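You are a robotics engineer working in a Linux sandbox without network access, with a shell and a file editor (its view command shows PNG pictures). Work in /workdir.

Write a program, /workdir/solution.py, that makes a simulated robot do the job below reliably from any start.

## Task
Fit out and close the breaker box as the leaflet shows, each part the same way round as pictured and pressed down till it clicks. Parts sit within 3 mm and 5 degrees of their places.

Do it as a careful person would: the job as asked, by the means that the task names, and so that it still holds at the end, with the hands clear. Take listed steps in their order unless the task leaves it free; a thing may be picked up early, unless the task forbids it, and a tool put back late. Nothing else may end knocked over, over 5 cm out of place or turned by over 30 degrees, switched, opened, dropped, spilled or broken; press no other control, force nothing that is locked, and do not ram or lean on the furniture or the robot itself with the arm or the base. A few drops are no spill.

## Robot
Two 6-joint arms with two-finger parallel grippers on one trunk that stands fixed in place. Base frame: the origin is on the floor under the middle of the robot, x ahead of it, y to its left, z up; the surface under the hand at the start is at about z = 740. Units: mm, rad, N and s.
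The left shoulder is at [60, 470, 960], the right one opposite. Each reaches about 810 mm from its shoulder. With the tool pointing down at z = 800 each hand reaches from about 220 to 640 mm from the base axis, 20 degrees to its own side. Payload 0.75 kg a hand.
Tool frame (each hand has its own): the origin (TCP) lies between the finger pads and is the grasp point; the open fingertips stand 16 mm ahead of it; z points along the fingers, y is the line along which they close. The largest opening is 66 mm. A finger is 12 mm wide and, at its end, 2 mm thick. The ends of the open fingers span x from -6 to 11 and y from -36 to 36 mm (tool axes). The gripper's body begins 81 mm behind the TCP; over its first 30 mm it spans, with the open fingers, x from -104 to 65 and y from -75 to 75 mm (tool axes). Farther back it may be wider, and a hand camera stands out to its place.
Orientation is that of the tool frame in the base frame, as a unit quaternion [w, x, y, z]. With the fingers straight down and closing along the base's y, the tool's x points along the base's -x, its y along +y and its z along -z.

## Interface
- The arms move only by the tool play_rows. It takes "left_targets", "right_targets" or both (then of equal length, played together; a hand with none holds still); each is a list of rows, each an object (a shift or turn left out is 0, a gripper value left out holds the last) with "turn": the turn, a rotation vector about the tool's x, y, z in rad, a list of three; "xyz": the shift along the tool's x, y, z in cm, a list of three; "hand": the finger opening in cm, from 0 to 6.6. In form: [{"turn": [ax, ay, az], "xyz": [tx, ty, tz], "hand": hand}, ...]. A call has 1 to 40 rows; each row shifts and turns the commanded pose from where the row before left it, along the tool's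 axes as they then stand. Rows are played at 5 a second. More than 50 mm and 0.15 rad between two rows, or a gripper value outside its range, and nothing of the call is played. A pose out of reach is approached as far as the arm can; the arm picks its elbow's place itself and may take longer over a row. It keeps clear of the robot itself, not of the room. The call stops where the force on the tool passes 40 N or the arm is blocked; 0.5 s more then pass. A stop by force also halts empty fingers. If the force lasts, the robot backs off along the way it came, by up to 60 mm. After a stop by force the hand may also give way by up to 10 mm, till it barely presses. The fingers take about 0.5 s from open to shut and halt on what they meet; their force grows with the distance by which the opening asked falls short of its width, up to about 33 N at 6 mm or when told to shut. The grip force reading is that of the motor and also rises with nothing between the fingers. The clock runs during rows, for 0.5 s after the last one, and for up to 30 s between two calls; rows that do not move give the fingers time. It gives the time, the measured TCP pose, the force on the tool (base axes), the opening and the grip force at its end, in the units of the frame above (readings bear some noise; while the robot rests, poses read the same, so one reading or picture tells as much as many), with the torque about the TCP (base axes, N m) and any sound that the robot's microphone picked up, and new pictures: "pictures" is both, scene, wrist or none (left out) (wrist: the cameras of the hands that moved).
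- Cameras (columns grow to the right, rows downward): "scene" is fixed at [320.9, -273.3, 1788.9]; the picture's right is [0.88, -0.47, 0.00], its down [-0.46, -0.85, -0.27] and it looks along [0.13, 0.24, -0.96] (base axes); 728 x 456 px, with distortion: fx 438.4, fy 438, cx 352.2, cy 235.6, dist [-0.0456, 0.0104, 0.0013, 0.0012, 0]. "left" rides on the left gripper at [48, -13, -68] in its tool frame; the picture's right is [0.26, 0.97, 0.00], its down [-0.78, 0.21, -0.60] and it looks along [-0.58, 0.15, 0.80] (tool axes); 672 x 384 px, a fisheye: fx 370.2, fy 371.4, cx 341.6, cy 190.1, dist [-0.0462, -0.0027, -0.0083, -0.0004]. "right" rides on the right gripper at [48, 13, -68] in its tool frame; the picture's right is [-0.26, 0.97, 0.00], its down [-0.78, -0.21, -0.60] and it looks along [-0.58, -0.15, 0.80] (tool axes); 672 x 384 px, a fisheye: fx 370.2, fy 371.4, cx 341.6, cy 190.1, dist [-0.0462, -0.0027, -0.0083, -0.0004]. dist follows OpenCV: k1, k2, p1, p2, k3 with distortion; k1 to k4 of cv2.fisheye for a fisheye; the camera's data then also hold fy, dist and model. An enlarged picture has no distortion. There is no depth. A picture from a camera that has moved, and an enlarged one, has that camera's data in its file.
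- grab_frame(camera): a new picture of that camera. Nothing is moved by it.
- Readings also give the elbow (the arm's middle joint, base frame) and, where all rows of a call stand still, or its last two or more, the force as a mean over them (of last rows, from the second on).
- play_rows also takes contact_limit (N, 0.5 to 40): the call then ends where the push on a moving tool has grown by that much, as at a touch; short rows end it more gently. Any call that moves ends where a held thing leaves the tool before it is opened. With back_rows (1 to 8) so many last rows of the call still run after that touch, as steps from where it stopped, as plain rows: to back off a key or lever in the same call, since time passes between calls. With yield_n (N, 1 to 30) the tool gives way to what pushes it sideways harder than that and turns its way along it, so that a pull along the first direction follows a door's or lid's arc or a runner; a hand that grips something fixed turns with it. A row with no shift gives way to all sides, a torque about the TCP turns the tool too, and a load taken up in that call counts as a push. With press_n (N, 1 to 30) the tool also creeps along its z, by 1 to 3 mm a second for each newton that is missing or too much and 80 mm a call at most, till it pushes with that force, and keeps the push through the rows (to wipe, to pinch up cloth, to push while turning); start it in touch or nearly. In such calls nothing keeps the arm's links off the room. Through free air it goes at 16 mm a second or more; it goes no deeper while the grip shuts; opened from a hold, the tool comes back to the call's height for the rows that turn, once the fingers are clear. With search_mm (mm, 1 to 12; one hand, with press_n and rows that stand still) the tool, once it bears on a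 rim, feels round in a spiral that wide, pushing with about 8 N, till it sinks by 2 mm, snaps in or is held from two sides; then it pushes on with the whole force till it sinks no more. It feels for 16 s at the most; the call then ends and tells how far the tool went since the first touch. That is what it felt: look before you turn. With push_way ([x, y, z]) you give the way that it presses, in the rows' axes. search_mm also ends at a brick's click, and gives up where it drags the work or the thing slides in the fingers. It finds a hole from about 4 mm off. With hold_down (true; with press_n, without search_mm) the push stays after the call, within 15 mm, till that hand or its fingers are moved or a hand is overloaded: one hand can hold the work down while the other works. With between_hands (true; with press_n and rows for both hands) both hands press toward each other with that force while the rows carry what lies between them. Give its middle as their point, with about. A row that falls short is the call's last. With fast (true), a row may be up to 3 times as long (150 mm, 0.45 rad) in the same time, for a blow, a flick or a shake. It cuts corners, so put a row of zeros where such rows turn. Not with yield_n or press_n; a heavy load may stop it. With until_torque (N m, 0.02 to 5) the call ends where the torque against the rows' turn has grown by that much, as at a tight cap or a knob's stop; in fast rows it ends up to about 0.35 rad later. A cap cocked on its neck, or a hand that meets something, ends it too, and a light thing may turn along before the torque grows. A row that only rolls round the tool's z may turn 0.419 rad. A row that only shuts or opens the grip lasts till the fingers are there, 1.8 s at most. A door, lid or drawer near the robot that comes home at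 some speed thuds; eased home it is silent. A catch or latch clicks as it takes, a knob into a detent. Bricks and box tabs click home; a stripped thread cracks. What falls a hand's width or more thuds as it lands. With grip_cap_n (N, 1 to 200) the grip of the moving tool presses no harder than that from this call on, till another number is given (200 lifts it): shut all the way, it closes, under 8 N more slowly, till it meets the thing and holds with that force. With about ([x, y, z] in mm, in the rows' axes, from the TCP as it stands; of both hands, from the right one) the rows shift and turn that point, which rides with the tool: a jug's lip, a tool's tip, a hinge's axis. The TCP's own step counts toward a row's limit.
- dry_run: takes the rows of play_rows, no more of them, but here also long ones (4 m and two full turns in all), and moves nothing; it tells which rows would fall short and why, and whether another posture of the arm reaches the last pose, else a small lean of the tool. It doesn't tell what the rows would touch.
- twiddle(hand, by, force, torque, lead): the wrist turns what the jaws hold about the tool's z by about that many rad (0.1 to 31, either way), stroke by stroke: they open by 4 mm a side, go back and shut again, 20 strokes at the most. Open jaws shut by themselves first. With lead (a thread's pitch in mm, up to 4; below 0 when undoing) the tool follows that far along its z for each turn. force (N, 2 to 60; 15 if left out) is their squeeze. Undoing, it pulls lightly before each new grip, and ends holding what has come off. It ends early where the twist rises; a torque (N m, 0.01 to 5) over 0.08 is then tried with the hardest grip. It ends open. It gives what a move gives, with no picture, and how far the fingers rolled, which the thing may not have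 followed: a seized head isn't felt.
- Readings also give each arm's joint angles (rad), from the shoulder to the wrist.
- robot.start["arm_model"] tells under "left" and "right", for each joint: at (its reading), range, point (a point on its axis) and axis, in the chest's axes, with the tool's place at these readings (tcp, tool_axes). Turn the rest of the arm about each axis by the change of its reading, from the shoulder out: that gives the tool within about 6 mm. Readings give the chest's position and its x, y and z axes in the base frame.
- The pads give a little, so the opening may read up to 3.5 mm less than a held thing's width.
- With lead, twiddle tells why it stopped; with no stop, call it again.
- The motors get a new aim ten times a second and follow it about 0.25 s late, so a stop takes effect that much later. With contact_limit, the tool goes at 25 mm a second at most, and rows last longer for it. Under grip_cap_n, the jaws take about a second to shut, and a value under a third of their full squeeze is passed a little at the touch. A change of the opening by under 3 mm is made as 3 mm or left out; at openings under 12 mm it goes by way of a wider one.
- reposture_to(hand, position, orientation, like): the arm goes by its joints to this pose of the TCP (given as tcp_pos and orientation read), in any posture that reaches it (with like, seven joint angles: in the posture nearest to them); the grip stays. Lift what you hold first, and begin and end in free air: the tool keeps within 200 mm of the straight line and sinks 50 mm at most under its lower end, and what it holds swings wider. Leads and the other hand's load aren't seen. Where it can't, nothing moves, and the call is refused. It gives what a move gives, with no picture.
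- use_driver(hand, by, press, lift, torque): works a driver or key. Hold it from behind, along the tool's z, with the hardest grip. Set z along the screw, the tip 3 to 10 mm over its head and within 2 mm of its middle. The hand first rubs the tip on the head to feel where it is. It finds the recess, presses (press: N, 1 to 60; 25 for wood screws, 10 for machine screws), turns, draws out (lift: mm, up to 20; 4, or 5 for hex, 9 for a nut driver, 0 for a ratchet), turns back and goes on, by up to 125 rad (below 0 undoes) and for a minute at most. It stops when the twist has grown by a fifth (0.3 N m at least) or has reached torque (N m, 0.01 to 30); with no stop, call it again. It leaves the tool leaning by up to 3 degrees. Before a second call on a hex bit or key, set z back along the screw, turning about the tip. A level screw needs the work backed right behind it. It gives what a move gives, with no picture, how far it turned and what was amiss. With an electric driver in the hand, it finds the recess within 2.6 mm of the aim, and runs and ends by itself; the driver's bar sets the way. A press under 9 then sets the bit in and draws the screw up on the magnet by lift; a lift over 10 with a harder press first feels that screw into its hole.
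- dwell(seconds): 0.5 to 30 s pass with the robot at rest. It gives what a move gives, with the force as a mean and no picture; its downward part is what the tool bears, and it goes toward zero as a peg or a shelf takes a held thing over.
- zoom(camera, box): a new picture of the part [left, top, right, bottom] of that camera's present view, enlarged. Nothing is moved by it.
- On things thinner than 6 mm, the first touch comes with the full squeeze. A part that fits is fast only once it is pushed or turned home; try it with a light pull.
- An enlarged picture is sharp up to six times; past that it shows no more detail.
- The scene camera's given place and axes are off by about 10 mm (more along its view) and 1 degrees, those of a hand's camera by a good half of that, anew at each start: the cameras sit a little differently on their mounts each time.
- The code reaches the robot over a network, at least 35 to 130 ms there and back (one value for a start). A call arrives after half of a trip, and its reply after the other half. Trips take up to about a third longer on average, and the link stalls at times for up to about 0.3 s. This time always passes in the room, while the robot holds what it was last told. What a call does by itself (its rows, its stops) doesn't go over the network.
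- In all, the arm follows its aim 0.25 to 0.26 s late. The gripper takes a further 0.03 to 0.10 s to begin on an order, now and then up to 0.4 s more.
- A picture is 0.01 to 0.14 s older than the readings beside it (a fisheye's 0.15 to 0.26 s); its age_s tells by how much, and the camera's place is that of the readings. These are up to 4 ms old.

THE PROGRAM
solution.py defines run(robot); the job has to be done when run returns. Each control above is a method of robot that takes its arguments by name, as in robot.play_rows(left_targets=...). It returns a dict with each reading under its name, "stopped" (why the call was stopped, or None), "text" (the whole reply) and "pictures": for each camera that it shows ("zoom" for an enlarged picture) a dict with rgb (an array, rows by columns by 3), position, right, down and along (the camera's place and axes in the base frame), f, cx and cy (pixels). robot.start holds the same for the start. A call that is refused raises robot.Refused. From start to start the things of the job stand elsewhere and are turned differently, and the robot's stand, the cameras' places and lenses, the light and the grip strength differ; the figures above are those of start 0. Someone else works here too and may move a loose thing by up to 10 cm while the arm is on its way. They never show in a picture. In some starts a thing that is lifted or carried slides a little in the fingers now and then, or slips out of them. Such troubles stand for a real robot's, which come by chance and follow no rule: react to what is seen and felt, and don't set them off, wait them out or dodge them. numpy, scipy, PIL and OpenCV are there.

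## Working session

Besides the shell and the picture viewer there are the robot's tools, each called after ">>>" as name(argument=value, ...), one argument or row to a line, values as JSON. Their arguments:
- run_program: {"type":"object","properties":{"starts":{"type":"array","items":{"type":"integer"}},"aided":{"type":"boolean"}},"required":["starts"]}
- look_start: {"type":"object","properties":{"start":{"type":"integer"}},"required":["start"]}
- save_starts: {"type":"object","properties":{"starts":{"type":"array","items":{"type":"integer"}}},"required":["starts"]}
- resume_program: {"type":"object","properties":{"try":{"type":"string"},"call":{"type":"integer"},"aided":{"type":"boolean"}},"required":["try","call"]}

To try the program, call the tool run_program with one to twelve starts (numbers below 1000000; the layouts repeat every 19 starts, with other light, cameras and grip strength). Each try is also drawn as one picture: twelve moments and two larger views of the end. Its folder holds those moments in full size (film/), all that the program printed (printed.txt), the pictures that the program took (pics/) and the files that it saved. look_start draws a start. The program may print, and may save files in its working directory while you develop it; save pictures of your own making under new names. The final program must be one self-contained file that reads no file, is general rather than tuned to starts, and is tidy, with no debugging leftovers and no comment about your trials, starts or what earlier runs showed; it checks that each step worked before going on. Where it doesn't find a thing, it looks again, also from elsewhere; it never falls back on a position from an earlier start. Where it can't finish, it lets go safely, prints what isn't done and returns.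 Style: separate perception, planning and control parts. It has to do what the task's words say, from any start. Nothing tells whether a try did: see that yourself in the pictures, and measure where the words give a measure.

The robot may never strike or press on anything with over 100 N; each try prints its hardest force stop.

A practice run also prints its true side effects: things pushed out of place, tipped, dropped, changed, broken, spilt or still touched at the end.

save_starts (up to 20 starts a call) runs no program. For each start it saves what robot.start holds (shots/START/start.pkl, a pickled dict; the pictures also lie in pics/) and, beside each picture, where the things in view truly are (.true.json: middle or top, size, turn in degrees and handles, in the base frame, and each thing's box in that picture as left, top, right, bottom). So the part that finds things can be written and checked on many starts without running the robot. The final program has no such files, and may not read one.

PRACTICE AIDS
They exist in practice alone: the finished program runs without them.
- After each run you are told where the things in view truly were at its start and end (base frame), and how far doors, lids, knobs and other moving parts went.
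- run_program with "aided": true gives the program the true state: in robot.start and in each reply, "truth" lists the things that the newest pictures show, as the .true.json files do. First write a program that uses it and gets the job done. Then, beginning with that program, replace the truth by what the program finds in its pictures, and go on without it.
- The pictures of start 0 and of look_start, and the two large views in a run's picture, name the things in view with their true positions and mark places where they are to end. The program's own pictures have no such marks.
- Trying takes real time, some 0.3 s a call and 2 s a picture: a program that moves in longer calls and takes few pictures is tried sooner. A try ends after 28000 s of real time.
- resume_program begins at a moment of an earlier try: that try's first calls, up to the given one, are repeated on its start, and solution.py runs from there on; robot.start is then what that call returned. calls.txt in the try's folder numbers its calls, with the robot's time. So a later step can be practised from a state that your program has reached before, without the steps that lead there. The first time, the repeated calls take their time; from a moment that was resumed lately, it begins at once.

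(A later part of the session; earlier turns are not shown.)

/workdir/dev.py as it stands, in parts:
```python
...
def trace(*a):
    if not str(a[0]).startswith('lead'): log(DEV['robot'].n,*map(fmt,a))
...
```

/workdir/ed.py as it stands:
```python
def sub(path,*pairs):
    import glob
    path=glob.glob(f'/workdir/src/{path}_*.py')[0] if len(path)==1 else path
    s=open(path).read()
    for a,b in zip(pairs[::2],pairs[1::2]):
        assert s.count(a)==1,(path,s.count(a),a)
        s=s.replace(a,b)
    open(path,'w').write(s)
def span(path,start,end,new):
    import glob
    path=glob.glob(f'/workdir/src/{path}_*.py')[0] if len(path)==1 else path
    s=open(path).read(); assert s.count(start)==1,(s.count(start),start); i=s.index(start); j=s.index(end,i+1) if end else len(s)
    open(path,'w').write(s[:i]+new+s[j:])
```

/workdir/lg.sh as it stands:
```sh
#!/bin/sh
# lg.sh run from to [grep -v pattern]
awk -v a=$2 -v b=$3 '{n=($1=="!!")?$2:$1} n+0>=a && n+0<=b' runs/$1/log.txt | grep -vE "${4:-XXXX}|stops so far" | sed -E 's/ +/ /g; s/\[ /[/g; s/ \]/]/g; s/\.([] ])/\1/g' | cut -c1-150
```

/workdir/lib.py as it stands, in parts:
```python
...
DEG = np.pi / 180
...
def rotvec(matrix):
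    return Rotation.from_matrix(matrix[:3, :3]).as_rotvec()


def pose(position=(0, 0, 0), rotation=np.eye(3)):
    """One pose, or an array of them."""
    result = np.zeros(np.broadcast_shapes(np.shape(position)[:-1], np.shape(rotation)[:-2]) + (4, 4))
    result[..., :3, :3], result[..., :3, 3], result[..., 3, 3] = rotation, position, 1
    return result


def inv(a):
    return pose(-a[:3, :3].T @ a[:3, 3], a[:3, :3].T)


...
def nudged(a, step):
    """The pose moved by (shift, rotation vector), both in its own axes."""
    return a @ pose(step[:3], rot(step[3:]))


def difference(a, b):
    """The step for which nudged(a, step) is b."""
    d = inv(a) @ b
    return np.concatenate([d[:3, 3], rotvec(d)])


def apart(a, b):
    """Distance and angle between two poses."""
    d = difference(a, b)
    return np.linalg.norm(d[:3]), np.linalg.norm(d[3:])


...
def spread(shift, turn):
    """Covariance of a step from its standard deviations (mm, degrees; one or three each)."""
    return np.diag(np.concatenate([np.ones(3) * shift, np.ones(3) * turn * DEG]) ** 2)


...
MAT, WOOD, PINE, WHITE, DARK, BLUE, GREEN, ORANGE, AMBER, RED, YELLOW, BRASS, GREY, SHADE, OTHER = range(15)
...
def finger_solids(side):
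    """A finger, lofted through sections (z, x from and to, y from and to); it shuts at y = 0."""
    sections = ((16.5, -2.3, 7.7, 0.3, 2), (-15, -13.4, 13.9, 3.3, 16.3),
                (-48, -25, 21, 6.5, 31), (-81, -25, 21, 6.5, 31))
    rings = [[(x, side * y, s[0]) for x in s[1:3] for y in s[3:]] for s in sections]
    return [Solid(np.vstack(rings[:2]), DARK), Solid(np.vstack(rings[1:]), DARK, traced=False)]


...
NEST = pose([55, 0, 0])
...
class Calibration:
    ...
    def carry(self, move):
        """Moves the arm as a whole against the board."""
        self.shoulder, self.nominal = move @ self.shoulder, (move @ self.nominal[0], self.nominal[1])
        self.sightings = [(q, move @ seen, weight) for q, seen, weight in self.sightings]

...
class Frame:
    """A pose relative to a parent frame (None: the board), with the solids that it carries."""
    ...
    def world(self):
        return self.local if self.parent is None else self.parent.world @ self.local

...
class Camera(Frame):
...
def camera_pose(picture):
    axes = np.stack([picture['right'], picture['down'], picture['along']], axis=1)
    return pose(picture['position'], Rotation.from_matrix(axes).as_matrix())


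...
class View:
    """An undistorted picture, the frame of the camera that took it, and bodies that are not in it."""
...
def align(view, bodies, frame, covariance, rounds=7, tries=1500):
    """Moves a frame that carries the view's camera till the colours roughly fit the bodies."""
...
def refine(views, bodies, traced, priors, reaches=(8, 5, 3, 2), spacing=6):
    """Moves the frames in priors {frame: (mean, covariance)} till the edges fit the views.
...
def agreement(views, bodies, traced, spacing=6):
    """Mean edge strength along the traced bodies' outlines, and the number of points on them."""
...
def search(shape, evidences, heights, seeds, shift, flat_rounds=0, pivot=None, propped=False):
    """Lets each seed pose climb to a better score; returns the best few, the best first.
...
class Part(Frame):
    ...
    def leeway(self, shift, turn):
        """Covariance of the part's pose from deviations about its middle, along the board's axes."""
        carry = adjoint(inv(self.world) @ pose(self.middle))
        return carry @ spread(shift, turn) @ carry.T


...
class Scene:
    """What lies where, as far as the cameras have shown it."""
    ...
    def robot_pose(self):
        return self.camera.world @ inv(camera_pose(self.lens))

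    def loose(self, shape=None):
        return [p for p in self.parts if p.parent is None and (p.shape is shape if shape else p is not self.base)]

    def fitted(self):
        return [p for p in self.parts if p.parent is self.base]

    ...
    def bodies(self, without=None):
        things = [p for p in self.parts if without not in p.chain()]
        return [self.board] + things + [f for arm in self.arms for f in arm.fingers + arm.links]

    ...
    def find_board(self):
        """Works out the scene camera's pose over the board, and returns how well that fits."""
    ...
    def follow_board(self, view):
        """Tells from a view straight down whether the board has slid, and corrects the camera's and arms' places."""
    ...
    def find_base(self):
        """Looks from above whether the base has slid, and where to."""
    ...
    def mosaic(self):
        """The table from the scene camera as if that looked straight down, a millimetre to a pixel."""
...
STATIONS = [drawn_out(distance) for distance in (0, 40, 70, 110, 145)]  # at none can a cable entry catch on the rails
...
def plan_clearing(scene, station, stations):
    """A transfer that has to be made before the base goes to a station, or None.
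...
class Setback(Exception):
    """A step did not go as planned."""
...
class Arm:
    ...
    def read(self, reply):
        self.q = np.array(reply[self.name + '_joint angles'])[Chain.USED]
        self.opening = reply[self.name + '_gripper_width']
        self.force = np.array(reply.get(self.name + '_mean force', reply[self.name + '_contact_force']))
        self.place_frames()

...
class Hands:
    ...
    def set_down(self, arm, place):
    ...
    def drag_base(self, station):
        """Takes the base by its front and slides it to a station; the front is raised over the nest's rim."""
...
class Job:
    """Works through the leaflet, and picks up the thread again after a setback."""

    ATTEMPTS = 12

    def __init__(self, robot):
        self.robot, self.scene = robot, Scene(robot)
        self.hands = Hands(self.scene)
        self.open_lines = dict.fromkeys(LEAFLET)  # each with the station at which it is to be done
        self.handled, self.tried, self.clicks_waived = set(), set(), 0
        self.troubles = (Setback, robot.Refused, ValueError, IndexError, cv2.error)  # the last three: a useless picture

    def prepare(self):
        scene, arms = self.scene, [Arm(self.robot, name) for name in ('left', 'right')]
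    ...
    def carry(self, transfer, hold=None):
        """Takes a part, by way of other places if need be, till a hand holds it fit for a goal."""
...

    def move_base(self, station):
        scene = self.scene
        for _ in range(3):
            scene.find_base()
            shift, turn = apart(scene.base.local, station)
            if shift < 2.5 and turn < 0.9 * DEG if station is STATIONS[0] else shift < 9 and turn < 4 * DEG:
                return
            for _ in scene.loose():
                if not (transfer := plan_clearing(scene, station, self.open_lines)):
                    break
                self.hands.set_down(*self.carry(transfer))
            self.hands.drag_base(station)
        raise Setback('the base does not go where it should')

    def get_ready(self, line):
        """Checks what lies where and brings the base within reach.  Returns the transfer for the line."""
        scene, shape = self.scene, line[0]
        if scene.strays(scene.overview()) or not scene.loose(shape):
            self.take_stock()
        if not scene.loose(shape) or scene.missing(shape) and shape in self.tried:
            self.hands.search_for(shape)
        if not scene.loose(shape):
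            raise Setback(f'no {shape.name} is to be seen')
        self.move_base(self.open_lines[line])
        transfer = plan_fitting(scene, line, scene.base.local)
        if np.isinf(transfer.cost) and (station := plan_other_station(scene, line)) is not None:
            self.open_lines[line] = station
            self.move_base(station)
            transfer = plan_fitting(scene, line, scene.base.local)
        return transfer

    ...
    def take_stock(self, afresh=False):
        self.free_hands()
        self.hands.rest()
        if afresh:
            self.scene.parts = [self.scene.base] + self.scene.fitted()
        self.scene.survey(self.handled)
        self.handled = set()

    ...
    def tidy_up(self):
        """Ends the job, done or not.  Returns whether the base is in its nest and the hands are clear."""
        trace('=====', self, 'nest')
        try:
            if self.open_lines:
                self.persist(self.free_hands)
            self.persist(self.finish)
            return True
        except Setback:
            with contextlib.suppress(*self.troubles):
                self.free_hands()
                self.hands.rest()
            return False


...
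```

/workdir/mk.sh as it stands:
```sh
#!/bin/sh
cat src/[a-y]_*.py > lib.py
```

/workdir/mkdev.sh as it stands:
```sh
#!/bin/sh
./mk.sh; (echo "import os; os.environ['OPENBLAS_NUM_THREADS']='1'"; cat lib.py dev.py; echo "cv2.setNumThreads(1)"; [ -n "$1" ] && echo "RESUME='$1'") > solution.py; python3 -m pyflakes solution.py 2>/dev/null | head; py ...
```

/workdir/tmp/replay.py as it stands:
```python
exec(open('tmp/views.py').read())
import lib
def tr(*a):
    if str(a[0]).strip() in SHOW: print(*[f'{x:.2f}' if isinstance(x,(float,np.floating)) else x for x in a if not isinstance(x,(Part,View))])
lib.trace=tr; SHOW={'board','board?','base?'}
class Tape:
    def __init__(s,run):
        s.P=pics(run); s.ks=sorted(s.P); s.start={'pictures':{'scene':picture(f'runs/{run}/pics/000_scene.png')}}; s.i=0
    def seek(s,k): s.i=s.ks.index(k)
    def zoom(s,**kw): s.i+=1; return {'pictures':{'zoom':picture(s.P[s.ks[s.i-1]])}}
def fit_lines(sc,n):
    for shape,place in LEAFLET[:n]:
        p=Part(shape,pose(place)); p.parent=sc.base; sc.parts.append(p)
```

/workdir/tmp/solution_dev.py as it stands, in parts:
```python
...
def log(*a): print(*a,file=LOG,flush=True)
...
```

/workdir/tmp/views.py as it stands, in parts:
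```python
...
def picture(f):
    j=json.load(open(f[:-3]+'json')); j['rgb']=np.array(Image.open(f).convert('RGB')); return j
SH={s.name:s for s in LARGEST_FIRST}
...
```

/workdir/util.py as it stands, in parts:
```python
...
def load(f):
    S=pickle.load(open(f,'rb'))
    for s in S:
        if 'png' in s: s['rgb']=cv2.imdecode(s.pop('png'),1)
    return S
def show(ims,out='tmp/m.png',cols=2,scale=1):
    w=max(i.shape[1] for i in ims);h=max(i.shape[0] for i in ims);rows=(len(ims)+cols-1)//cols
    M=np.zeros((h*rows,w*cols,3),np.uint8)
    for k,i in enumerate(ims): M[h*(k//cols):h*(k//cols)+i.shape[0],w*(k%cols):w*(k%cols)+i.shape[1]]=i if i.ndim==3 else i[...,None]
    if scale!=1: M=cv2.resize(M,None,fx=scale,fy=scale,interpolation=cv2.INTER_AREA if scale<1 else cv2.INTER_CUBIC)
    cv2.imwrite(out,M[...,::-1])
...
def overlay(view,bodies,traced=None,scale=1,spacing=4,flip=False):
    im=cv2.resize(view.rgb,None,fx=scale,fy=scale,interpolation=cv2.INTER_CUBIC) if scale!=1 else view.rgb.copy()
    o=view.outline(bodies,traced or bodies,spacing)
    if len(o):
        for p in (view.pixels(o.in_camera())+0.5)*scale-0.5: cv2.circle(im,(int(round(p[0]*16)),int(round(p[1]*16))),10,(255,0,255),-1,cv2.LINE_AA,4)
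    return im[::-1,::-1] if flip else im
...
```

```bash
cd /workdir && cat > tmp/r307b.py <<'E'
exec(open('tmp/replay.py').read())
from util import overlay,show
t=Tape('062_start307'); sc=Scene(t); sc.find_board(); fit_lines(sc,10); base=sc.base; rng=np.random.default_rng(0); corr=pose(); ims=[]
for k in (903,887,892,920,954,973,990):
    p=picture(t.P[k]); cam=Camera(sc.robot_pose@camera_pose(p)); v=View(p,cam); base.local=NEST; bodies=sc.bodies(); c0=cam.local
    traced=[sc.board,base]+[q for q in sc.fitted() if q.shape.material==WHITE]; res=[]
    for i in range(25):
        cam.local=nudged(c0@corr,rng.normal(size=6)*[8,8,8,.04,.04,.04]*(i>0))
        if i%2: align(v,bodies,cam,spread(15,4))
        refine([v],bodies,traced,{cam:(cam.local,spread(15,4))},(30,24,16,12,8,5,3,2))
        res.append((agreement([v],bodies,traced)[0],cam.local))
        if res[-1][0]>0.33: break
    a0,cam.local=max(res,key=lambda r:r[0]); corr=inv(c0)@cam.local
    refine([v],bodies,traced,{cam:(cam.local,spread(2,0.7)),base:(NEST,9*base.leeway((0.8,0.8,0.15),(0.1,0.15,0.4)))},(36,12,8,5,3,2))
    print(k,i,round(a0,2),np.array([agreement([v],bodies,x)[0] for x in (traced,[sc.board],[base])]),base.local[:3,3],rotvec(base.local)/DEG,apart(base.local,NEST)[1]/DEG,difference(c0,cam.local)/np.r_[1,1,1,DEG,DEG,DEG])
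    ims.append(overlay(v,bodies,traced))
show(ims[:2])
E
python3 - < tmp/r307b.py
```

```text
board 0.24 0.25 0.26 0.27 0.44
903 24 0.19 [0.19 0.1  0.31] [54.94  0.3   0.05] [ 0.08  0.05 -0.02] 0.09571842337261163 [-23.68 -13.07  20.61   0.99   2.01  -0.46]
887 24 0.19 [0.19 0.1  0.34] [54.96  0.58  0.1 ] [0.11 0.15 0.05] 0.1898356767490653 [-24.05 -12.66  20.75   0.96   2.08  -0.29]
892 24 0.19 [0.19 0.16 0.39] [54.96  0.6   0.11] [0.09 0.22 0.19] 0.301944913193223 [-25.63 -11.66  21.04   0.72   2.4    0.36]
920 24 0.19 [0.19 0.1  0.3 ] [54.98  0.09  0.03] [ 0.08 -0.01 -0.07] 0.11016619524191268 [-23.91 -13.14  20.69   1.     2.02  -0.46]
954 24 0.19 [0.19 0.1  0.36] [54.97  0.14  0.03] [0.07 0.02 0.03] 0.08133844902196287 [-23.76 -13.38  20.4    1.     2.04  -0.39]
973 24 0.19 [0.19 0.1  0.33] [55.04  0.01  0.01] [ 0.07 -0.06  0.02] 0.10048163434579756 [-23.65 -13.59  20.19   1.02   2.06  -0.52]
990 24 0.19 [0.19 0.1  0.32] [54.99  0.26  0.07] [ 0.07  0.11 -0.06] 0.14658185715318608 [-24.12 -12.77  20.14   1.03   2.11  -0.38]
```

View /workdir/tmp/m.png

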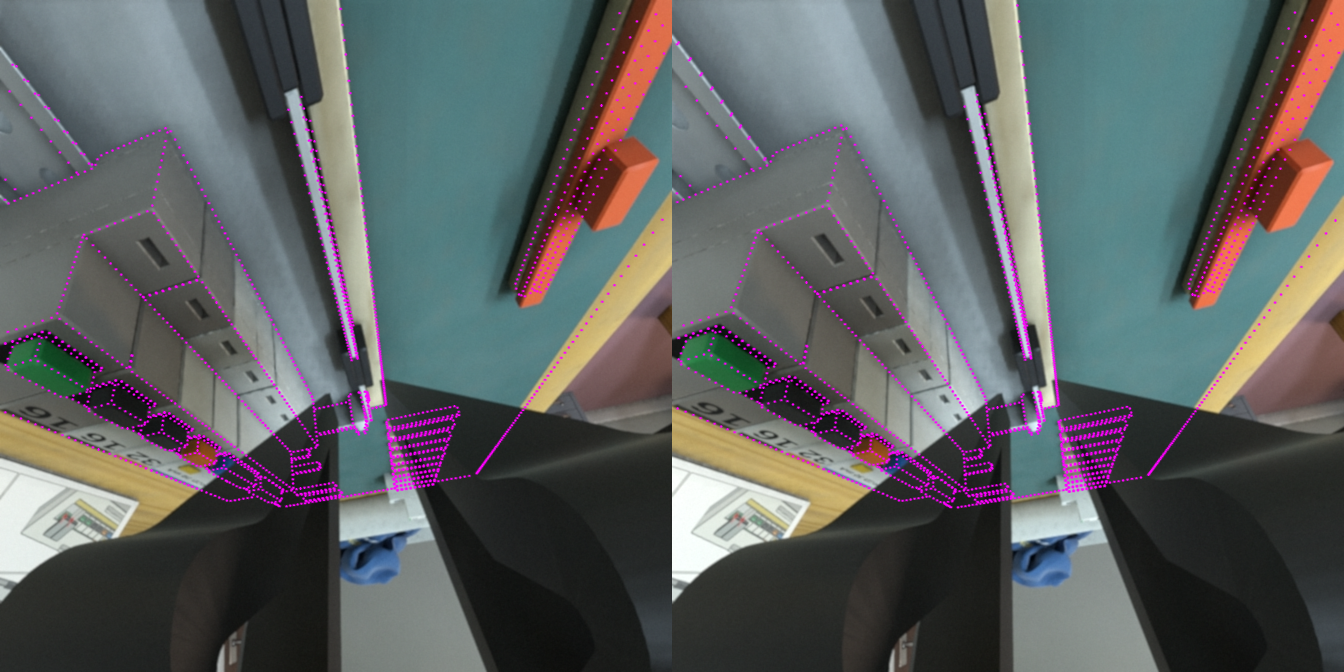

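```bash
cd /workdir && ./mkdev.sh; wc -l solution.py
```

```text
2911 solution.py
```

>>> run_program(
  starts=[307],
  aided=true,
)

```text
start 307: the program ran to its end; ended at 1591 s after 1058 calls; force stops 0; side effects: none; picture: runs/063_start307/film.png
truly, at the start (base frame, mm): neutral bar middle [321.0, -77.0, 750.0], turned -88.0 degrees; earth bar middle [430.0, -330.0, 763.0], turned -90.0 degrees; cable entry middle [368.0, -215.0, 757.0], turned -90.0 degrees; cable entry middle [424.0, -183.0, 755.0], turned 176.0 degrees; red-lever main switch middle [660.0, 320.0, 764.0], turned 0.0 degrees; blue-lever safety switch middle [667.0, 135.0, 763.0], turned 0.0 degrees; orange-lever breaker middle [425.0, 250.0, 783.0], turned -90.0 degrees; black-lever breaker middle [425.0, 350.0, 783.0], turned -90.0 degrees; black-lever breaker middle [425.0, 200.0, 783.0], turned -90.0 degrees; green-lever breaker middle [425.0, 300.0, 783.0], turned -90.0 degrees; green-lever breaker middle [425.0, 150.0, 783.0], turned -90.0 degrees; comb busbar middle [378.0, -30.0, 763.0], turned -90.0 degrees; front cover middle [560.0, -310.0, 778.0], turned -90.0 degrees; blanking plate middle [368.0, -355.0, 754.0], turned -90.0 degrees; blanking plate middle [428.0, -417.0, 754.0], turned -123.0 degrees; breaker box board middle [490.0, -30.0, 748.0], turned -90.0 degrees
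truly, at the end (base frame, mm): neutral bar middle [602.0, 17.0, 766.0], turned 90.0 degrees; earth bar middle [602.0, -79.0, 766.0], turned 90.0 degrees; cable entry middle [467.0, 29.0, 763.0], turned -90.0 degrees; cable entry middle [467.0, -91.0, 763.0], turned 90.0 degrees; red-lever main switch middle [544.0, 50.0, 790.0], turned -90.0 degrees; blue-lever safety switch middle [544.0, 14.0, 790.0], turned -90.0 degrees; orange-lever breaker middle [544.0, -13.0, 789.0], turned -90.0 degrees; black-lever breaker middle [544.0, -31.0, 790.0], turned -90.0 degrees; black-lever breaker middle [544.0, -49.0, 790.0], turned -91.0 degrees; green-lever breaker middle [544.0, -85.0, 790.0], turned -90.0 degrees; green-lever breaker middle [544.0, -67.0, 790.0], turned -90.0 degrees; comb busbar middle [508.0, -40.0, 799.0], turned -90.0 degrees; front cover middle [544.0, -31.0, 802.0], turned -90.0 degrees; blanking plate middle [544.0, -121.0, 820.0], turned 90.0 degrees; blanking plate middle [544.0, -103.0, 820.0], turned 90.0 degrees; brown carton left bottom flap middle [383.0, -925.0, 748.0], turned to 0.0 degrees (shut 90.0, open 0.0)
truly, parts that move: brown carton left bottom flap turns from 90 (shut) to 0 (open) degrees: 0 at the start, 0 to 0 on the way, 0 at the end
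The breaker box is fitted out and closed.
```

```bash
cd /workdir; grep -E "dragged|=====" runs/063_start307/log.txt | cut -c1-150; n=$(grep dragged runs/063_start307/log.txt | sed -n 2p | cut -d' ' -f1); ./lg.sh 063_start307 $((n-22)) $((n+45)) "fit \[|travel|lower"; echo; echo "all drags back to nest, dev runs:"; grep -h -B1 -A1 "dragged <base \[5" runs/0[4-6]*/log.txt | grep glance | sed -E 's/\[ +/[/g; s/ +/ /g' | awk '{print}' | python3 -c "
import sys,re,numpy as np
R=[]
for l in sys.stdin:
    g=re.findall(r'\[([^]]*)\]',l); r=np.array(g[-1].split(),float); R.append((np.linalg.norm(r),l.strip()))
print(len(R)); [print(x[1]) for x in sorted(R)[::-1][:14]]"
```

```text
70 ===== t=111 real=99 cpu=25 mem=263 cable entry
104 ===== t=156 real=151 cpu=28 mem=263 cable entry
272 ===== t=382 real=412 cpu=41 mem=263 neutral bar
297   dragged <base [-11.   0.  22.] t3/3 err [0.6 0.3 0.5] dy-0> v297
363 ===== t=520 real=561 cpu=46 mem=263 earth bar
400 ===== t=582 real=621 cpu=48 mem=263 main switch
497 ===== t=723 real=753 cpu=54 mem=263 safety switch
563 ===== t=821 real=848 cpu=58 mem=263 orange breaker
606 ===== t=885 real=929 cpu=62 mem=263 black breaker
638   dragged <base [58.  1. 20.] t0> v638
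654   dragged <base [54.  0. 19.] t0> v654
723 ===== t=1084 real=1136 cpu=70 mem=263 black breaker
790 ===== t=1203 real=1242 cpu=75 mem=263 green breaker
826 ===== t=1245 real=1291 cpu=78 mem=263 green breaker
894 ===== t=1366 real=1402 cpu=83 mem=263 busbar
931 ===== t=1416 real=1453 cpu=86 mem=263 cover
980 ===== t=1482 real=1519 cpu=89 mem=263 blanking plate
1016 ===== t=1527 real=1565 cpu=91 mem=263 blanking plate
1054 ===== t=1579 real=1621 cpu=93 mem=263 nest
616 glance right 0.39 513 [0.8 -0.1 0.2] base [-16.9 2.3 4.4] [0.2 2.7 -1.8]
620 at grasp [-0.1 0.7 -0.3] [6.6 7.7 -5.4]
621 gripped 3.00 2.40 [0.6 1.4 1.4]
622 haul [0 0 0] [-9.8 7.3 -0.6] [-15.5 -11 4] 2.80
623 haul [4 -4 0.4] [-5.9 4.4 -0.4] [-10.2 -7.8 4.2] 2.80
624 haul [7.5 -6.7 0.6] [3.6 -1 -0.7] [-15.1 -10.1 1.9] 2.80
625 haul [5.4 -6.1 1] [3.3 -2 0.3] [15.2 15.8 -2.1] 2.80
626 haul [3.4 -4.9 0.8] [2.7 -4 -1] [11.1 11.7 0.1] 2.40
627 haul [1.8 -2.5 1.4] [2 -2 -0.3] [-0.9 -1.1 -0.1] 2.40
628 haul [0.6 -1.2 1.6] [2.6 -1.6 2.4] [14.5 11.7 0.6] 2.40
629 haul [-1 -0.3 0.2] [2.4 -1.2 2.3] [-0.8 -2.8 7.7] 2.40
630 haul [-2.4 0.4 -1.2] [2.4 -1.2 2.3] [4.6 0.9 7.4] 2.40
631 haul [-3.9 1.1 -2.6] [2.1 -0.6 2.5] [4.7 1 8.6] 2.40
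632 haul [-5.1 1.5 -4.1] [2.2 -0.3 2.9] [8.9 5.1 8] 2.40
633 haul [-6.5 1.7 -5.9] [1.7 -0.8 2] [12.8 8.4 11] 2.40
638 glance right 0.35 744 [-0.1 -0.4 -2.4] base [58.4 0.5 1] [-0.2 -0.2 1.2]
638 dragged <base [58 1 20] t0> v638
639 base? 0.40 0.39 [0.4 -1.2 0] <base [59 -1 20] t0> v639
643 glance right 0.37 646 [0.5 0 -1.6] base [58.1 -0 1.1] [-0.2 -0.3 1.3]
646 at grasp [0.3 0.1 -0.4] [-3.1 -2.3 3.3]
647 gripped 3.00 2.40 [-0.3 -0.9 -1.2]
648 haul [0 0 0] [0.7 0.6 -1.4] [13.3 11.1 -9.2] 2.80
649 haul [0 0 0] [1.2 0.4 -0.7] [15.3 13.1 -8.4] 2.80
654 glance right 0.38 653 [-0 0.1 0.7] base [54.3 0.4 -0.2] [0.1 0.2 0]
654 dragged <base [54 0 19] t0> v654
655 base? 0.44 0.41 [0.1 -1.1 -0] <base [54 -1 19] t0> v655
663 glance left 0.40 396 [-0 -0.2 0.2] base [54.3 0.4 -0.2] [0.1 0.2 0]
663 lying <black b [-65 380 36] t1/0 err [-0.1 0.2 0.8] dy0> v663 left 17.80 4.00
667 at grasp [1.1 -0.4 1.2] [-1.6 0.5 4.1]
668 gripped 17.80 17.20 [0.7 -0.1 0.4]
669 lifted 30 [0.4 0.5 28.2]
671 glance left 0.39 291 [-0.2 -0.1 -0.4] base [54.3 0.4 -0.2] [0.1 0.2 0]
671 held 0.43 0.39 0.43 0.20 0.15 0.12 | 0.95 1.00 0.99 7.79 17.34 30.28
671 carrying <black b [-64 381 64] t1/1 err [0.7 -0.4 -0.4] dy0> v671 
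671 shift in hand [0.9 0 -0.1 0.4 -0 -0.5]
671 put False [-100.5 109.5 0] [0 0 1]
675 glance left 0.45 416 [-0 -0.2 -0.1] base [53.8 0 -0.2] [0.1 0.2 0]
675 held 0.38 0.32 0.39 0.19 0.09 0.08 | 0.87 1.68 1.02 10.69 18.11 30.73
675 carrying <black b [-102 109 43] t0/1 err [0.4 -0.5 0.4] dy0> v675 
675 lined up [-1.2 -0 -3.9]

all drags back to nest, dev runs:
105
808 glance right 0.36 643 [0.6 -0.1 -1.4] base [59.4 1.7 1.1] [-0. 0.2 2.3]
638 glance right 0.35 744 [-0.1 -0.4 -2.4] base [58.4 0.5 1. ] [-0.2 -0.2 1.2]
765 glance left 0.40 797 [0.3 0.2 0.3] base [54.8 -1.2 0.2] [0.2 0.5 -0.8]
1065 glance left 0.50 931 [-2.1 -0.3 -0.1] base [55.4 -1.2 -0. ] [0.1 0.7 -0.6]
804 glance right 0.38 773 [-0.2 -0.3 0. ] base [55.4 0.4 0.3] [0.1 0.9 0.1]
654 glance right 0.43 713 [0.2 -0.1 0.1] base [55.9 0.9 0.2] [-0. 0.9 0. ]
515 glance left 0.40 737 [0.7 -0.2 0.7] base [55. 0.7 0.1] [0.2 0.7 -0.5]
887 glance right 0.43 979 [0.3 -0.7 -0.2] base [53.7 1.7 0.2] [-0.1 0.5 0.7]
1093 glance right 0.46 702 [0.4 -0.3 -0.5] base [55.6 1. 0.4] [-0.1 0.8 -0.2]
818 glance right 0.38 783 [-0.2 -0.2 -0.2] base [55.3 0.2 0.2] [-0. 0.8 -0. ]
986 glance right 0.45 1203 [-0.2 0.1 -0.2] base [55.3 2.4 0.4] [-0. -0.3 0.7]
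467 glance left 0.44 725 [0. -0.3 0. ] base [55.5 0.1 0.4] [0.2 0.7 0.2]
912 glance right 0.41 998 [0.2 -0.4 -0.2] base [54.9 2.4 0.3] [-0.2 0.6 0.4]
614 glance right 0.46 1247 [0.2 -0.2 -0.2] base [56.2 1. 0.3] [0.2 0.7 0.1]
```

```bash
cd /workdir && cat > tmp/r307c.py <<'E'
exec(open('tmp/replay.py').read())
from util import overlay,show
t=Tape('062_start307'); sc=Scene(t); sc.find_board(); fit_lines(sc,10); base=sc.base; rng=np.random.default_rng(0); ims=[]
d=pickle.load(open('runs/063_start307/s0654.pkl','rb')); T,o,_=[a for a in d['arms'] if a[2]][0]; mount=inv(T)@d['cam']
sc.parts+=[Part(SH[a],b) for a,b,c in d['parts'] if a=='busbar']
corr=nudged(pose(),np.r_[-23.7,-13,20.6,1*DEG,2*DEG,-.45*DEG])
for k,ks in ((887,888),(903,904),(920,937),(954,955),(973,974),(990,1007),(1023,1024),(1039,1040)):
    p=picture(t.P[k]); cam=Camera(sc.robot_pose@camera_pose(p)@corr); v=View(p,cam); base.local=NEST
    bodies=sc.bodies()+[Frame(inv(mount)@pose(Y*s*o/2),cam,finger_solids(s)) for s in(-1,1)]
    traced=[sc.board,base]+[q for q in sc.fitted() if q.shape.material==WHITE]
    refine([v],bodies,traced,{cam:(cam.local,spread(15,4))},(30,24,16,12,8,5,3,2))
    refine([v],bodies,traced,{cam:(cam.local,spread(2,0.7)),base:(NEST,9*base.leeway((0.8,0.8,0.15),(0.1,0.15,0.4)))},(36,12,8,5,3,2))
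    print(k,np.array([agreement([v],bodies,x)[0] for x in (traced,[sc.board],[base])]),base.local[:3,3],rotvec(base.local)/DEG,round(apart(base.local,NEST)[1]/DEG,2))
    ims.append(overlay(v,bodies,traced))
    t.seek(ks); sc.find_base(); print('   ->',base.local[:3,3],rotvec(base.local)/DEG)
    base.local=NEST; view=View(picture(t.P[ks]),sc.camera); refine([view],sc.bodies(),[base]+sc.fitted(),{base:(NEST,base.leeway((4,4,.3),(.2,.2,2)))},(12,8,8,5,3,2)); print('   scene alone',base.local[:3,3],rotvec(base.local)/DEG)
show(ims[:2])
E
python3 - < tmp/r307c.py
```

```text
board 0.24 0.25 0.26 0.27 0.44
887 [0.31 0.27 0.38] [54.99  0.8   0.14] [0.21 0.21 0.04] 0.3
  base? 0.37 0.34 [ 0.48 -0.22 -0.01]
   -> [54.99  0.8   0.14] [0.21 0.21 0.04]
   scene alone [55.61  0.48 -0.03] [-0.02  0.17  0.31]
903 [0.3  0.27 0.35] [55.01  0.64  0.12] [0.19 0.18 0.03] 0.26
  base? 0.37 0.35 [ 0.55  0.05 -0.02]
   -> [55.01  0.64  0.12] [0.19 0.18 0.03]
   scene alone [55.69  0.59 -0.03] [-0.02  0.19  0.26]
920 [0.3  0.27 0.32] [55.05  0.98  0.15] [ 0.27  0.3  -0.01] 0.41
  base? 0.46 0.43 [ 0.45 -0.21 -0.01]
   -> [55.05  0.98  0.15] [ 0.27  0.3  -0.01]
   scene alone [55.67  0.67 -0.03] [0.   0.19 0.23]
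954 [0.3  0.26 0.37] [55.06  0.68  0.13] [0.22 0.15 0.03] 0.27
  base? 0.37 0.35 [ 0.63  0.24 -0.01]
   -> [55.06  0.68  0.13] [0.22 0.15 0.03]
   scene alone [55.78  0.83 -0.03] [-0.04  0.16  0.19]
973 [0.3  0.26 0.36] [55.07  0.58  0.07] [0.13 0.09 0.07] 0.17
  base? 0.37 0.35 [ 0.73  0.39 -0.02]
   -> [55.07  0.58  0.07] [0.13 0.09 0.07]
   scene alone [55.85  0.92 -0.04] [-0.04  0.17  0.17]
990 [0.29 0.26 0.34] [55.07  0.66  0.13] [ 0.26  0.2  -0.05] 0.33
  base? 0.45 0.42 [ 0.63  0.38 -0.02]
   -> [55.07  0.66  0.13] [ 0.26  0.2  -0.05]
   scene alone [55.81  0.96 -0.04] [-0.    0.19  0.19]
1023 [0.3  0.26 0.38] [54.98  0.94  0.2 ] [ 0.31  0.29 -0.09] 0.44
  base? 0.37 0.35 [ 0.63  0.25 -0.01]
   -> [54.98  0.94  0.2 ] [ 0.31  0.29 -0.09]
   scene alone [55.8   1.02 -0.03] [-0.04  0.17  0.2 ]
1039 [0.31 0.29 0.36] [54.62  0.18  0.16] [0.17 0.53 0.05] 0.56
  base? 0.37 0.35 [ 0.39  0.75 -0.01]
   -> [54.62  0.18  0.16] [0.17 0.53 0.05]
   scene alone [55.27  0.85 -0.03] [-0.01  0.18  0.18]
```

```bash
cd /workdir && cat > tmp/r307d.py <<'E'
exec(open('tmp/replay.py').read())
SHOW={'board?'}
t=Tape('062_start307'); sc=Scene(t); sc.find_board(); c0=sc.camera.world
F={k:round(json.load(open(t.P[k][:-3]+'json'))['f']/100) for k in t.ks}
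ms=[k for k in t.ks if all(k+i in F and 11<=F[k+i]<=17 for i in range(9)) and (k==11 or k-1 not in F or not 10<=F[k-1]<=17)]
print(ms)
for k in ms[:14]:
    if k>900 and len(sc.parts)==1: fit_lines(sc,10)
    t.seek(k); print(k,end=' '); r=sc.follow_board(sc.mosaic()); m=sc.camera.world@inv(c0)
    if k>900:
        sc.base.local=NEST; view=View(picture(t.P[k+8]),sc.camera); refine([view],sc.bodies(),[sc.base]+sc.fitted(),{sc.base:(NEST,sc.base.leeway((4,4,.3),(.2,.2,2)))},(12,8,8,5,3,2))
    print('     ',r,'total',m[:3,3],round(rotvec(m)[2]/DEG,2),'base',sc.base.local[:3,3],rotvec(sc.base.local)/DEG)
E
python3 - < tmp/r307d.py
```

```text
[11, 327, 927, 997, 1062, 1134, 1217, 1292, 1359, 1433, 1507, 1573, 1647, 1779, 1855, 1925, 1992, 2069, 2138, 2214, 2281, 2362, 2438, 2504]
11   board? 0.40 0.40 [ 0.32  0.01 -0.01] 0.03
      False total [0. 0. 0.] 0.0 base [55.  0.  0.] [0. 0. 0.]
327   board? 0.36 0.37 [ 0.23  0.11 -0.  ] 0.01
      False total [0. 0. 0.] 0.0 base [55.  0.  0.] [0. 0. 0.]
927   board? 0.46 0.48 [ 0.1  -0.48 -0.02] 0.08
      False total [0. 0. 0.] 0.0 base [55.67  0.67 -0.03] [-0.    0.19  0.25]
997   board? 0.45 0.48 [-0.03 -0.52 -0.02] 0.07
      False total [0. 0. 0.] 0.0 base [55.82  0.96 -0.04] [0.   0.18 0.19]
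1062   board? 0.45 0.48 [-0.12 -0.57 -0.02] 0.06
      False total [0. 0. 0.] 0.0 base [56.    1.27 -0.02] [-0.01  0.19  0.09]
1134   board? 0.44 0.48 [-0.17 -0.59 -0.02] 0.06
      False total [0. 0. 0.] 0.0 base [56.17  1.34 -0.02] [0.   0.19 0.05]
1217   board? 0.44 0.48 [-0.24 -0.62 -0.02] 0.06
      False total [0. 0. 0.] 0.0 base [56.22  1.5  -0.01] [0.01 0.2  0.05]
1292   board? 0.43 0.47 [-0.29 -0.65 -0.02] 0.06
      False total [0. 0. 0.] 0.0 base [56.63  1.66 -0.02] [-0.01  0.19 -0.04]
1359   board? 0.42 0.47 [-0.36 -0.69 -0.02] 0.05
      False total [0. 0. 0.] 0.0 base [56.49  1.64 -0.01] [ 0.    0.21 -0.07]
1433   board? 0.41 0.47 [-0.4  -0.72 -0.02] 0.05
      False total [0. 0. 0.] 0.0 base [56.63  1.46 -0.01] [-0.01  0.21 -0.01]
1507   board? 0.40 0.47 [-0.42 -0.75 -0.02] 0.05
      False total [0. 0. 0.] 0.0 base [56.82  1.76 -0.02] [ 0.01  0.2  -0.11]
1573   board? 0.40 0.47 [-0.43 -0.74 -0.02] 0.05
      False total [0. 0. 0.] 0.0 base [56.5   1.62 -0.01] [ 0.02  0.2  -0.07]
1647   board? 0.40 0.48 [-0.49 -0.81 -0.02] 0.05
      False total [0. 0. 0.] 0.0 base [56.23  1.55 -0.02] [ 0.01  0.19 -0.04]
1779   board? 0.35 0.49 [-0.7  -1.03 -0.02] 0.06
      True total [-0.7  -1.03 -0.02] 0.06 base [55.6   0.59 -0.01] [0.01 0.19 0.28]
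```

```bash
cd /workdir && python3 - <<'E'
import glob,re
for f in sorted(glob.glob('runs/0[3-6]*/log.txt')):
    seq=[];last=-99
    for l in open(f):
        if 'dragged' in l:
            n=int(l.split()[0]); x=re.search(r'\[([^]]*)\] t(\d+)',l); v=x.group(1).replace('.','').split()
            if n-last>45: seq.append([])
            seq[-1].append(','.join(v)+' t'+x.group(2)); last=n
    for s in seq:
        if len(s)>1 and int(s[-1].split(',')[0])>45: print(f.split('/')[1],s)
E
```

```text
043_start168 ['56,-2,19 t0', '55,-1,19 t0']
043_start169 ['56,-1,19 t1', '54,0,19 t0']
050_start196 ['56,-2,19 t0', '55,-1,19 t1', '55,-1,19 t1']
051_start209 ['59,2,20 t0', '54,-1,19 t0']
052_start216 ['58,-1,19 t0', '57,-0,19 t0', '56,-1,19 t0']
052_start216 ['55,-1,19 t0', '55,-1,19 t0', '55,1,19 t0']
052_start216 ['54,2,19 t1', '55,2,19 t1']
052_start217 ['64,2,19 t0', '55,1,19 t0']
053_start217 ['56,-2,19 t0', '55,0,19 t0']
053_start226 ['61,-0,19 t0', '54,1,19 t0']
053_start231 ['56,0,19 t1', '56,0,19 t1']
063_start307 ['58,1,20 t0', '54,0,19 t0']
```

```bash
cd /workdir && for r in 052_start216 050_start196 053_start231; do echo $r; grep -B1 -A1 "dragged <base \[5" runs/$r/log.txt | grep -v "^--" | sed -E 's/\[ +/[/g; s/ +/ /g' | cut -c1-110 | grep -v dragged; done
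```

```text
052_start216
231 glance right 0.41 696 [-0.5 0.5 0.4] base [58. -0.7 -0. ] [0.1 0.1 0.6]
232 base? 0.55 0.52 [0.8 -1.6 0.2] <base [59. -2. 19.] t0> v232
258 glance right 0.40 707 [-0.4 0.1 0.2] base [57.2 -0.4 -0.1] [0. 0.1 0.5]
259 base? 0.55 0.51 [1.2 -2.3 0.1] <base [58. -3. 19.] t0> v259
283 glance right 0.42 713 [-1. 0.3 0.5] base [55.9 -0.6 0. ] [0.1 0.2 0.5]
283 SETBACK the base does not go where it should 
566 glance right 0.44 761 [-2.2 0.1 -0.1] base [54.9 -0.8 -0.2] [-0.1 0.4 -0.6]
567 base? 0.46 0.43 [2.6 -0.8 0.1] <base [58. -2. 19.] t0> v567
595 glance right 0.45 699 [-2.1 0.5 -0.1] base [54.5 -1.2 -0.2] [-0. 0.2 -0.3]
596 base? 0.46 0.43 [2.2 -0.9 0.2] <base [57. -2. 19.] t0> v596
614 glance right 0.46 699 [-0. 0.2 0.1] base [55.3 0.5 -0.1] [-0.1 0.2 -0.6]
614 SETBACK the base does not go where it should 
887 glance right 0.43 979 [0.3 -0.7 -0.2] base [53.7 1.7 0.2] [-0.1 0.5 0.7]
888 base? 0.42 0.39 [-0.4 0.6 0.2] <base [53. 2. 19.] t1> v888
912 glance right 0.41 998 [0.2 -0.4 -0.2] base [54.9 2.4 0.3] [-0.2 0.6 0.4]
913 base? 0.41 0.39 [-0.1 1. 0.2] <base [55. 3. 19.] t1> v913
986 glance right 0.45 1203 [-0.2 0.1 -0.2] base [55.3 2.4 0.4] [-0. -0.3 0.7]
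987 base? 0.47 0.45 [0.5 0.1 0.2] <base [56. 2. 19.] t0> v987
1045 glance right 0.44 1260 [-0.2 -0.1 -0.5] base [54.8 1.9 0.4] [-0.2 -0. 0.6]
1046 base? 0.45 0.43 [1. 0.3 0.1] <base [56. 2. 19.] t0> v1046
050_start196
745 glance left 0.41 875 [-0.6 1. -0.5] base [55.9 -2.4 0.5] [0.2 0.4 -0.3]
746 base? 0.41 0.39 [0.1 -1.4 0. ] <base [56. -4. 19.] t1> v746
765 glance left 0.40 797 [0.3 0.2 0.3] base [54.8 -1.2 0.2] [0.2 0.5 -0.8]
766 base? 0.40 0.39 [0.1 -1.1 0.1] <base [55. -2. 19.] t1> v766
782 glance left 0.40 858 [-0.2 0.8 -0.5] base [55.3 -0.7 0.4] [0.3 0.4 -0.4]
782 SETBACK the base does not go where it should 
053_start231
614 glance right 0.46 1247 [0.2 -0.2 -0.2] base [56.2 1. 0.3] [0.2 0.7 0.1]
615 base? 0.44 0.41 [-0.1 0.3 0. ] <base [56. 1. 19.] t1> v615
804 glance right 0.38 773 [-0.2 -0.3 0. ] base [55.4 0.4 0.3] [0.1 0.9 0.1]
805 base? 0.43 0.40 [0.2 0.2 0. ] <base [56. 1. 19.] t1> v805
818 glance right 0.38 783 [-0.2 -0.2 -0.2] base [55.3 0.2 0.2] [-0. 0.8 -0. ]
819 base? 0.43 0.40 [0.2 0.3 0. ] <base [56. 1. 19.] t1> v819
```

```bash
cd /workdir && python3 - <<'E'
from ed import *
span('j','    def move_base(self, station):','    def get_ready(self','''    def base_within(self, station, shift, degrees):
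        return np.less(apart(self.scene.base.local, station), (shift, degrees * DEG)).all()

    def move_base(self, station):
        scene = self.scene
        for _ in range(3):
            scene.find_base()
            if self.base_within(station, 9, 4):
                break
            for _ in scene.loose():
                if not (transfer := plan_clearing(scene, station, self.open_lines)):
                    break
                self.hands.set_down(*self.carry(transfer))
            self.jogs = 0
            self.hands.drag_base(station)
        else:
            raise Setback('the base does not go where it should')
        if station is STATIONS[0]:
            self.nestle_base(station)

    def nestle_base(self, nest):
        """Jogs the base if it seems askew in its nest; twice at most, as the cameras may err by as much."""
        while self.jogs < 2 and not self.base_within(nest, *self.SNUG):
            self.take_stock()  # It may be the board that has slid.
            if not self.base_within(nest, *self.SNUG):
                self.jogs += 1
                self.hands.drag_base(nest)
                self.scene.find_base()

''')
sub('j','''    ATTEMPTS = 12
''','''    ATTEMPTS = 12
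    SNUG = (2.5, 0.9)  # mm and degrees by which the base may be off in its nest
''','''        self.handled, self.tried, self.clicks_waived = set(), set(), 0
''','''        self.handled, self.tried, self.clicks_waived, self.jogs = set(), set(), 0, 0
''','''        trace('=====', self, 'nest')
''','''        trace('=====', self, 'nest')
        self.jogs = 0
''')
E
./mk.sh; cat tmp/hook277.py; cat mkdev.sh; sed -n 1,200p dev.py | grep -n "job\|resume" | head -20
```

```text
real_work=Job.work
def work(s):
    for a in s.scene.arms: a.read(s.robot.start); a.aim=a.q; a.sync()
    s.handled=set(s.scene.loose()); s.take_stock()
    real_work(s)
Job.work=work
Job.ATTEMPTS=5
#!/bin/sh
./mk.sh; (echo "import os; os.environ['OPENBLAS_NUM_THREADS']='1'"; cat lib.py dev.py; echo "cv2.setNumThreads(1)"; [ -n "$1" ] && echo "RESUME='$1'") > solution.py; python3 -m pyflakes solution.py 2>/dev/null | head; python3 -c "import ast;ast.parse(open('solution.py').read())"
40:        sc=DEV['job'].scene; cv2.imwrite(f'v{R.n:04d}.jpg',overlay(a,sc.bodies())[...,::-1])
43:        pickle.dump(a,open(f'job{R.n}.pkl','wb')); return f"t={R.last['t']:.0f} real={time.time()-T0:.0f} cpu={time.process_time():.0f} mem={resource.getrusage(0).ru_maxrss//1024}"
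56:def init(s,robot): DEV['job']=s; real_init(s,robot)
62:            job=DEV['job']=pickle.load(open('/workdir/runs/'+RESUME,'rb')); R=DEV['robot']=job.robot; R.r=robot; R.last=R.start=robot.start; R.Refused=robot.Refused
63:            job.work(); job.tidy_up()
```

```bash
cd /workdir && sed -n '/^class Transfer/,/^def /p' src/g_plan.py
```

```text
class Transfer:
    """The cheapest ways to bring a part to one of some goals.

    Where no single hold does it well, the part is put down on the way, to be taken by another
    grasp or by the other hand.
    """

    DETOUR = 3

    def __init__(self, room, arms, part, goals, pressed):
        self.room, self.arms, self.part, self.shape, self.goals = room, arms, part, part.shape, goals
        self.grasps, self.goal_costs = grasps_of(part.shape), room.fitting_costs if pressed else room.grasp_costs
        self.direct = self.goal_costs(arms, self.grasps, goals).min(0, initial=np.inf)

    def detours(self):
        """The places on the way, the cost of going on from each, and that of going on from each hold."""
        places = self.room.parking_places(self.shape)
        costs, holding = self.room.grasp_costs(self.arms, self.grasps, places), np.float32(self.direct)
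        tools = self.grasps.tools
        alike = KDTree(tools.reshape(-1, 16)).query((self.shape.swaps[:, None] @ tools).reshape(-1, len(tools), 16))[1]
        for _ in range(6):
            onward = (costs + holding).min((1, 2)) + self.DETOUR
            holding = np.minimum(holding, (costs + onward[:, None, None]).min(0, initial=np.inf))[:, alike].min(1)
        return (places @ self.shape.swaps[:, None]).reshape(-1, 4, 4), np.tile(onward, len(alike)), holding

    @property
    def cost(self):
        return self.take(self.part.world).cost

    def needs_both_hands(self):
        taking = self.room.grasp_costs(self.arms, self.grasps, self.part.world[None])[0]
        return np.isfinite(self.direct).any() and np.isinf(taking.min(1) + self.direct.min(1)).all()

    def take(self, placed, like=None):
        """The best hold on the part as it lies; one that resembles the given hold is preferred."""
        costs = self.room.grasp_costs(self.arms, self.grasps, placed[None])[0]
        if like:
            costs[self.arms.index(like.arm)] -= 1.5 * np.exp(-((self.grasps.tools - like.grasp)[:, :3, :3] ** 2).sum((1, 2)))
        for grasp in self.part.missed:
            costs += 3 * np.exp(-((self.grasps.tools - grasp)[:, :3, :3] ** 2).sum((1, 2)) / 2)
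        hold = cheapest_hold(self.arms, self.grasps, costs + self.direct)
        if hold.cost > costs.min() + self.direct.min() + self.DETOUR:
            hold = cheapest_hold(self.arms, self.grasps, costs + self.detours[2])
        return hold

    def put(self, hold):
        """Where the part goes next from a hold, and whether that is a goal."""
        direct = self.goal_costs([hold.arm], hold.grasps, self.goals).ravel()
        if direct.min() > self.direct.min() + self.DETOUR:
            places, costs = self.room.releasing_costs(hold, self.detours[0])
            costs += np.minimum(self.detours[1], 1000)
            if costs.min(initial=np.inf) < direct.min():
                return places[costs.argmin()], False
        if np.isinf(direct.min()):
            raise Setback(f'there is no place for the {self.shape.name}')
        return self.goals[direct.argmin()], True


def tipped(base, rise):
```

```bash
cd /workdir && cat runs/05[3-8]*/printed.txt | grep Setback | sed -E 's/row [0-9]+//; s/left|right//g' | cut -c1-70 | sort | uniq -c | sort -rn; ./mkdev.sh; cp -r src bak/src064
```

```text
     28 Setback: the  arm was stopped: stopped in  ( hand): the held thing  th
     24 Setback: there is no hold on the busbar
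     15 Setback: the black breaker is not where it was
      8 Setback: the cable entry is not where it was
      4 Setback: the blanking plate does not go home
      3 Setback: the main switch is not where it was
      3 Setback: the main switch had to be pushed free
      3 Setback: no black breaker is to be seen
      2 Setback: the fingers were held up
      2 Setback: the black breaker is fast in its seat
      2 Setback: the black breaker does not click
      1 Setback: the orange breaker is fast in its seat
      1 Setback: the orange breaker does not click
      1 Setback: the green breaker is fast in its seat
      1 Setback: the green breaker does not go home
      1 Setback: the green breaker does not click
      1 Setback: the earth bar is not where it was
      1 Setback: the cable entry had to be pushed free
      1 Setback: the cable entry does not go home
      1 Setback: the cable entry cannot be turned the  way
      1 Setback: the blanking plate is not where it was
      1 Setback: the  arm was stopped: stopped in  ( hand): the arm was blocke
```

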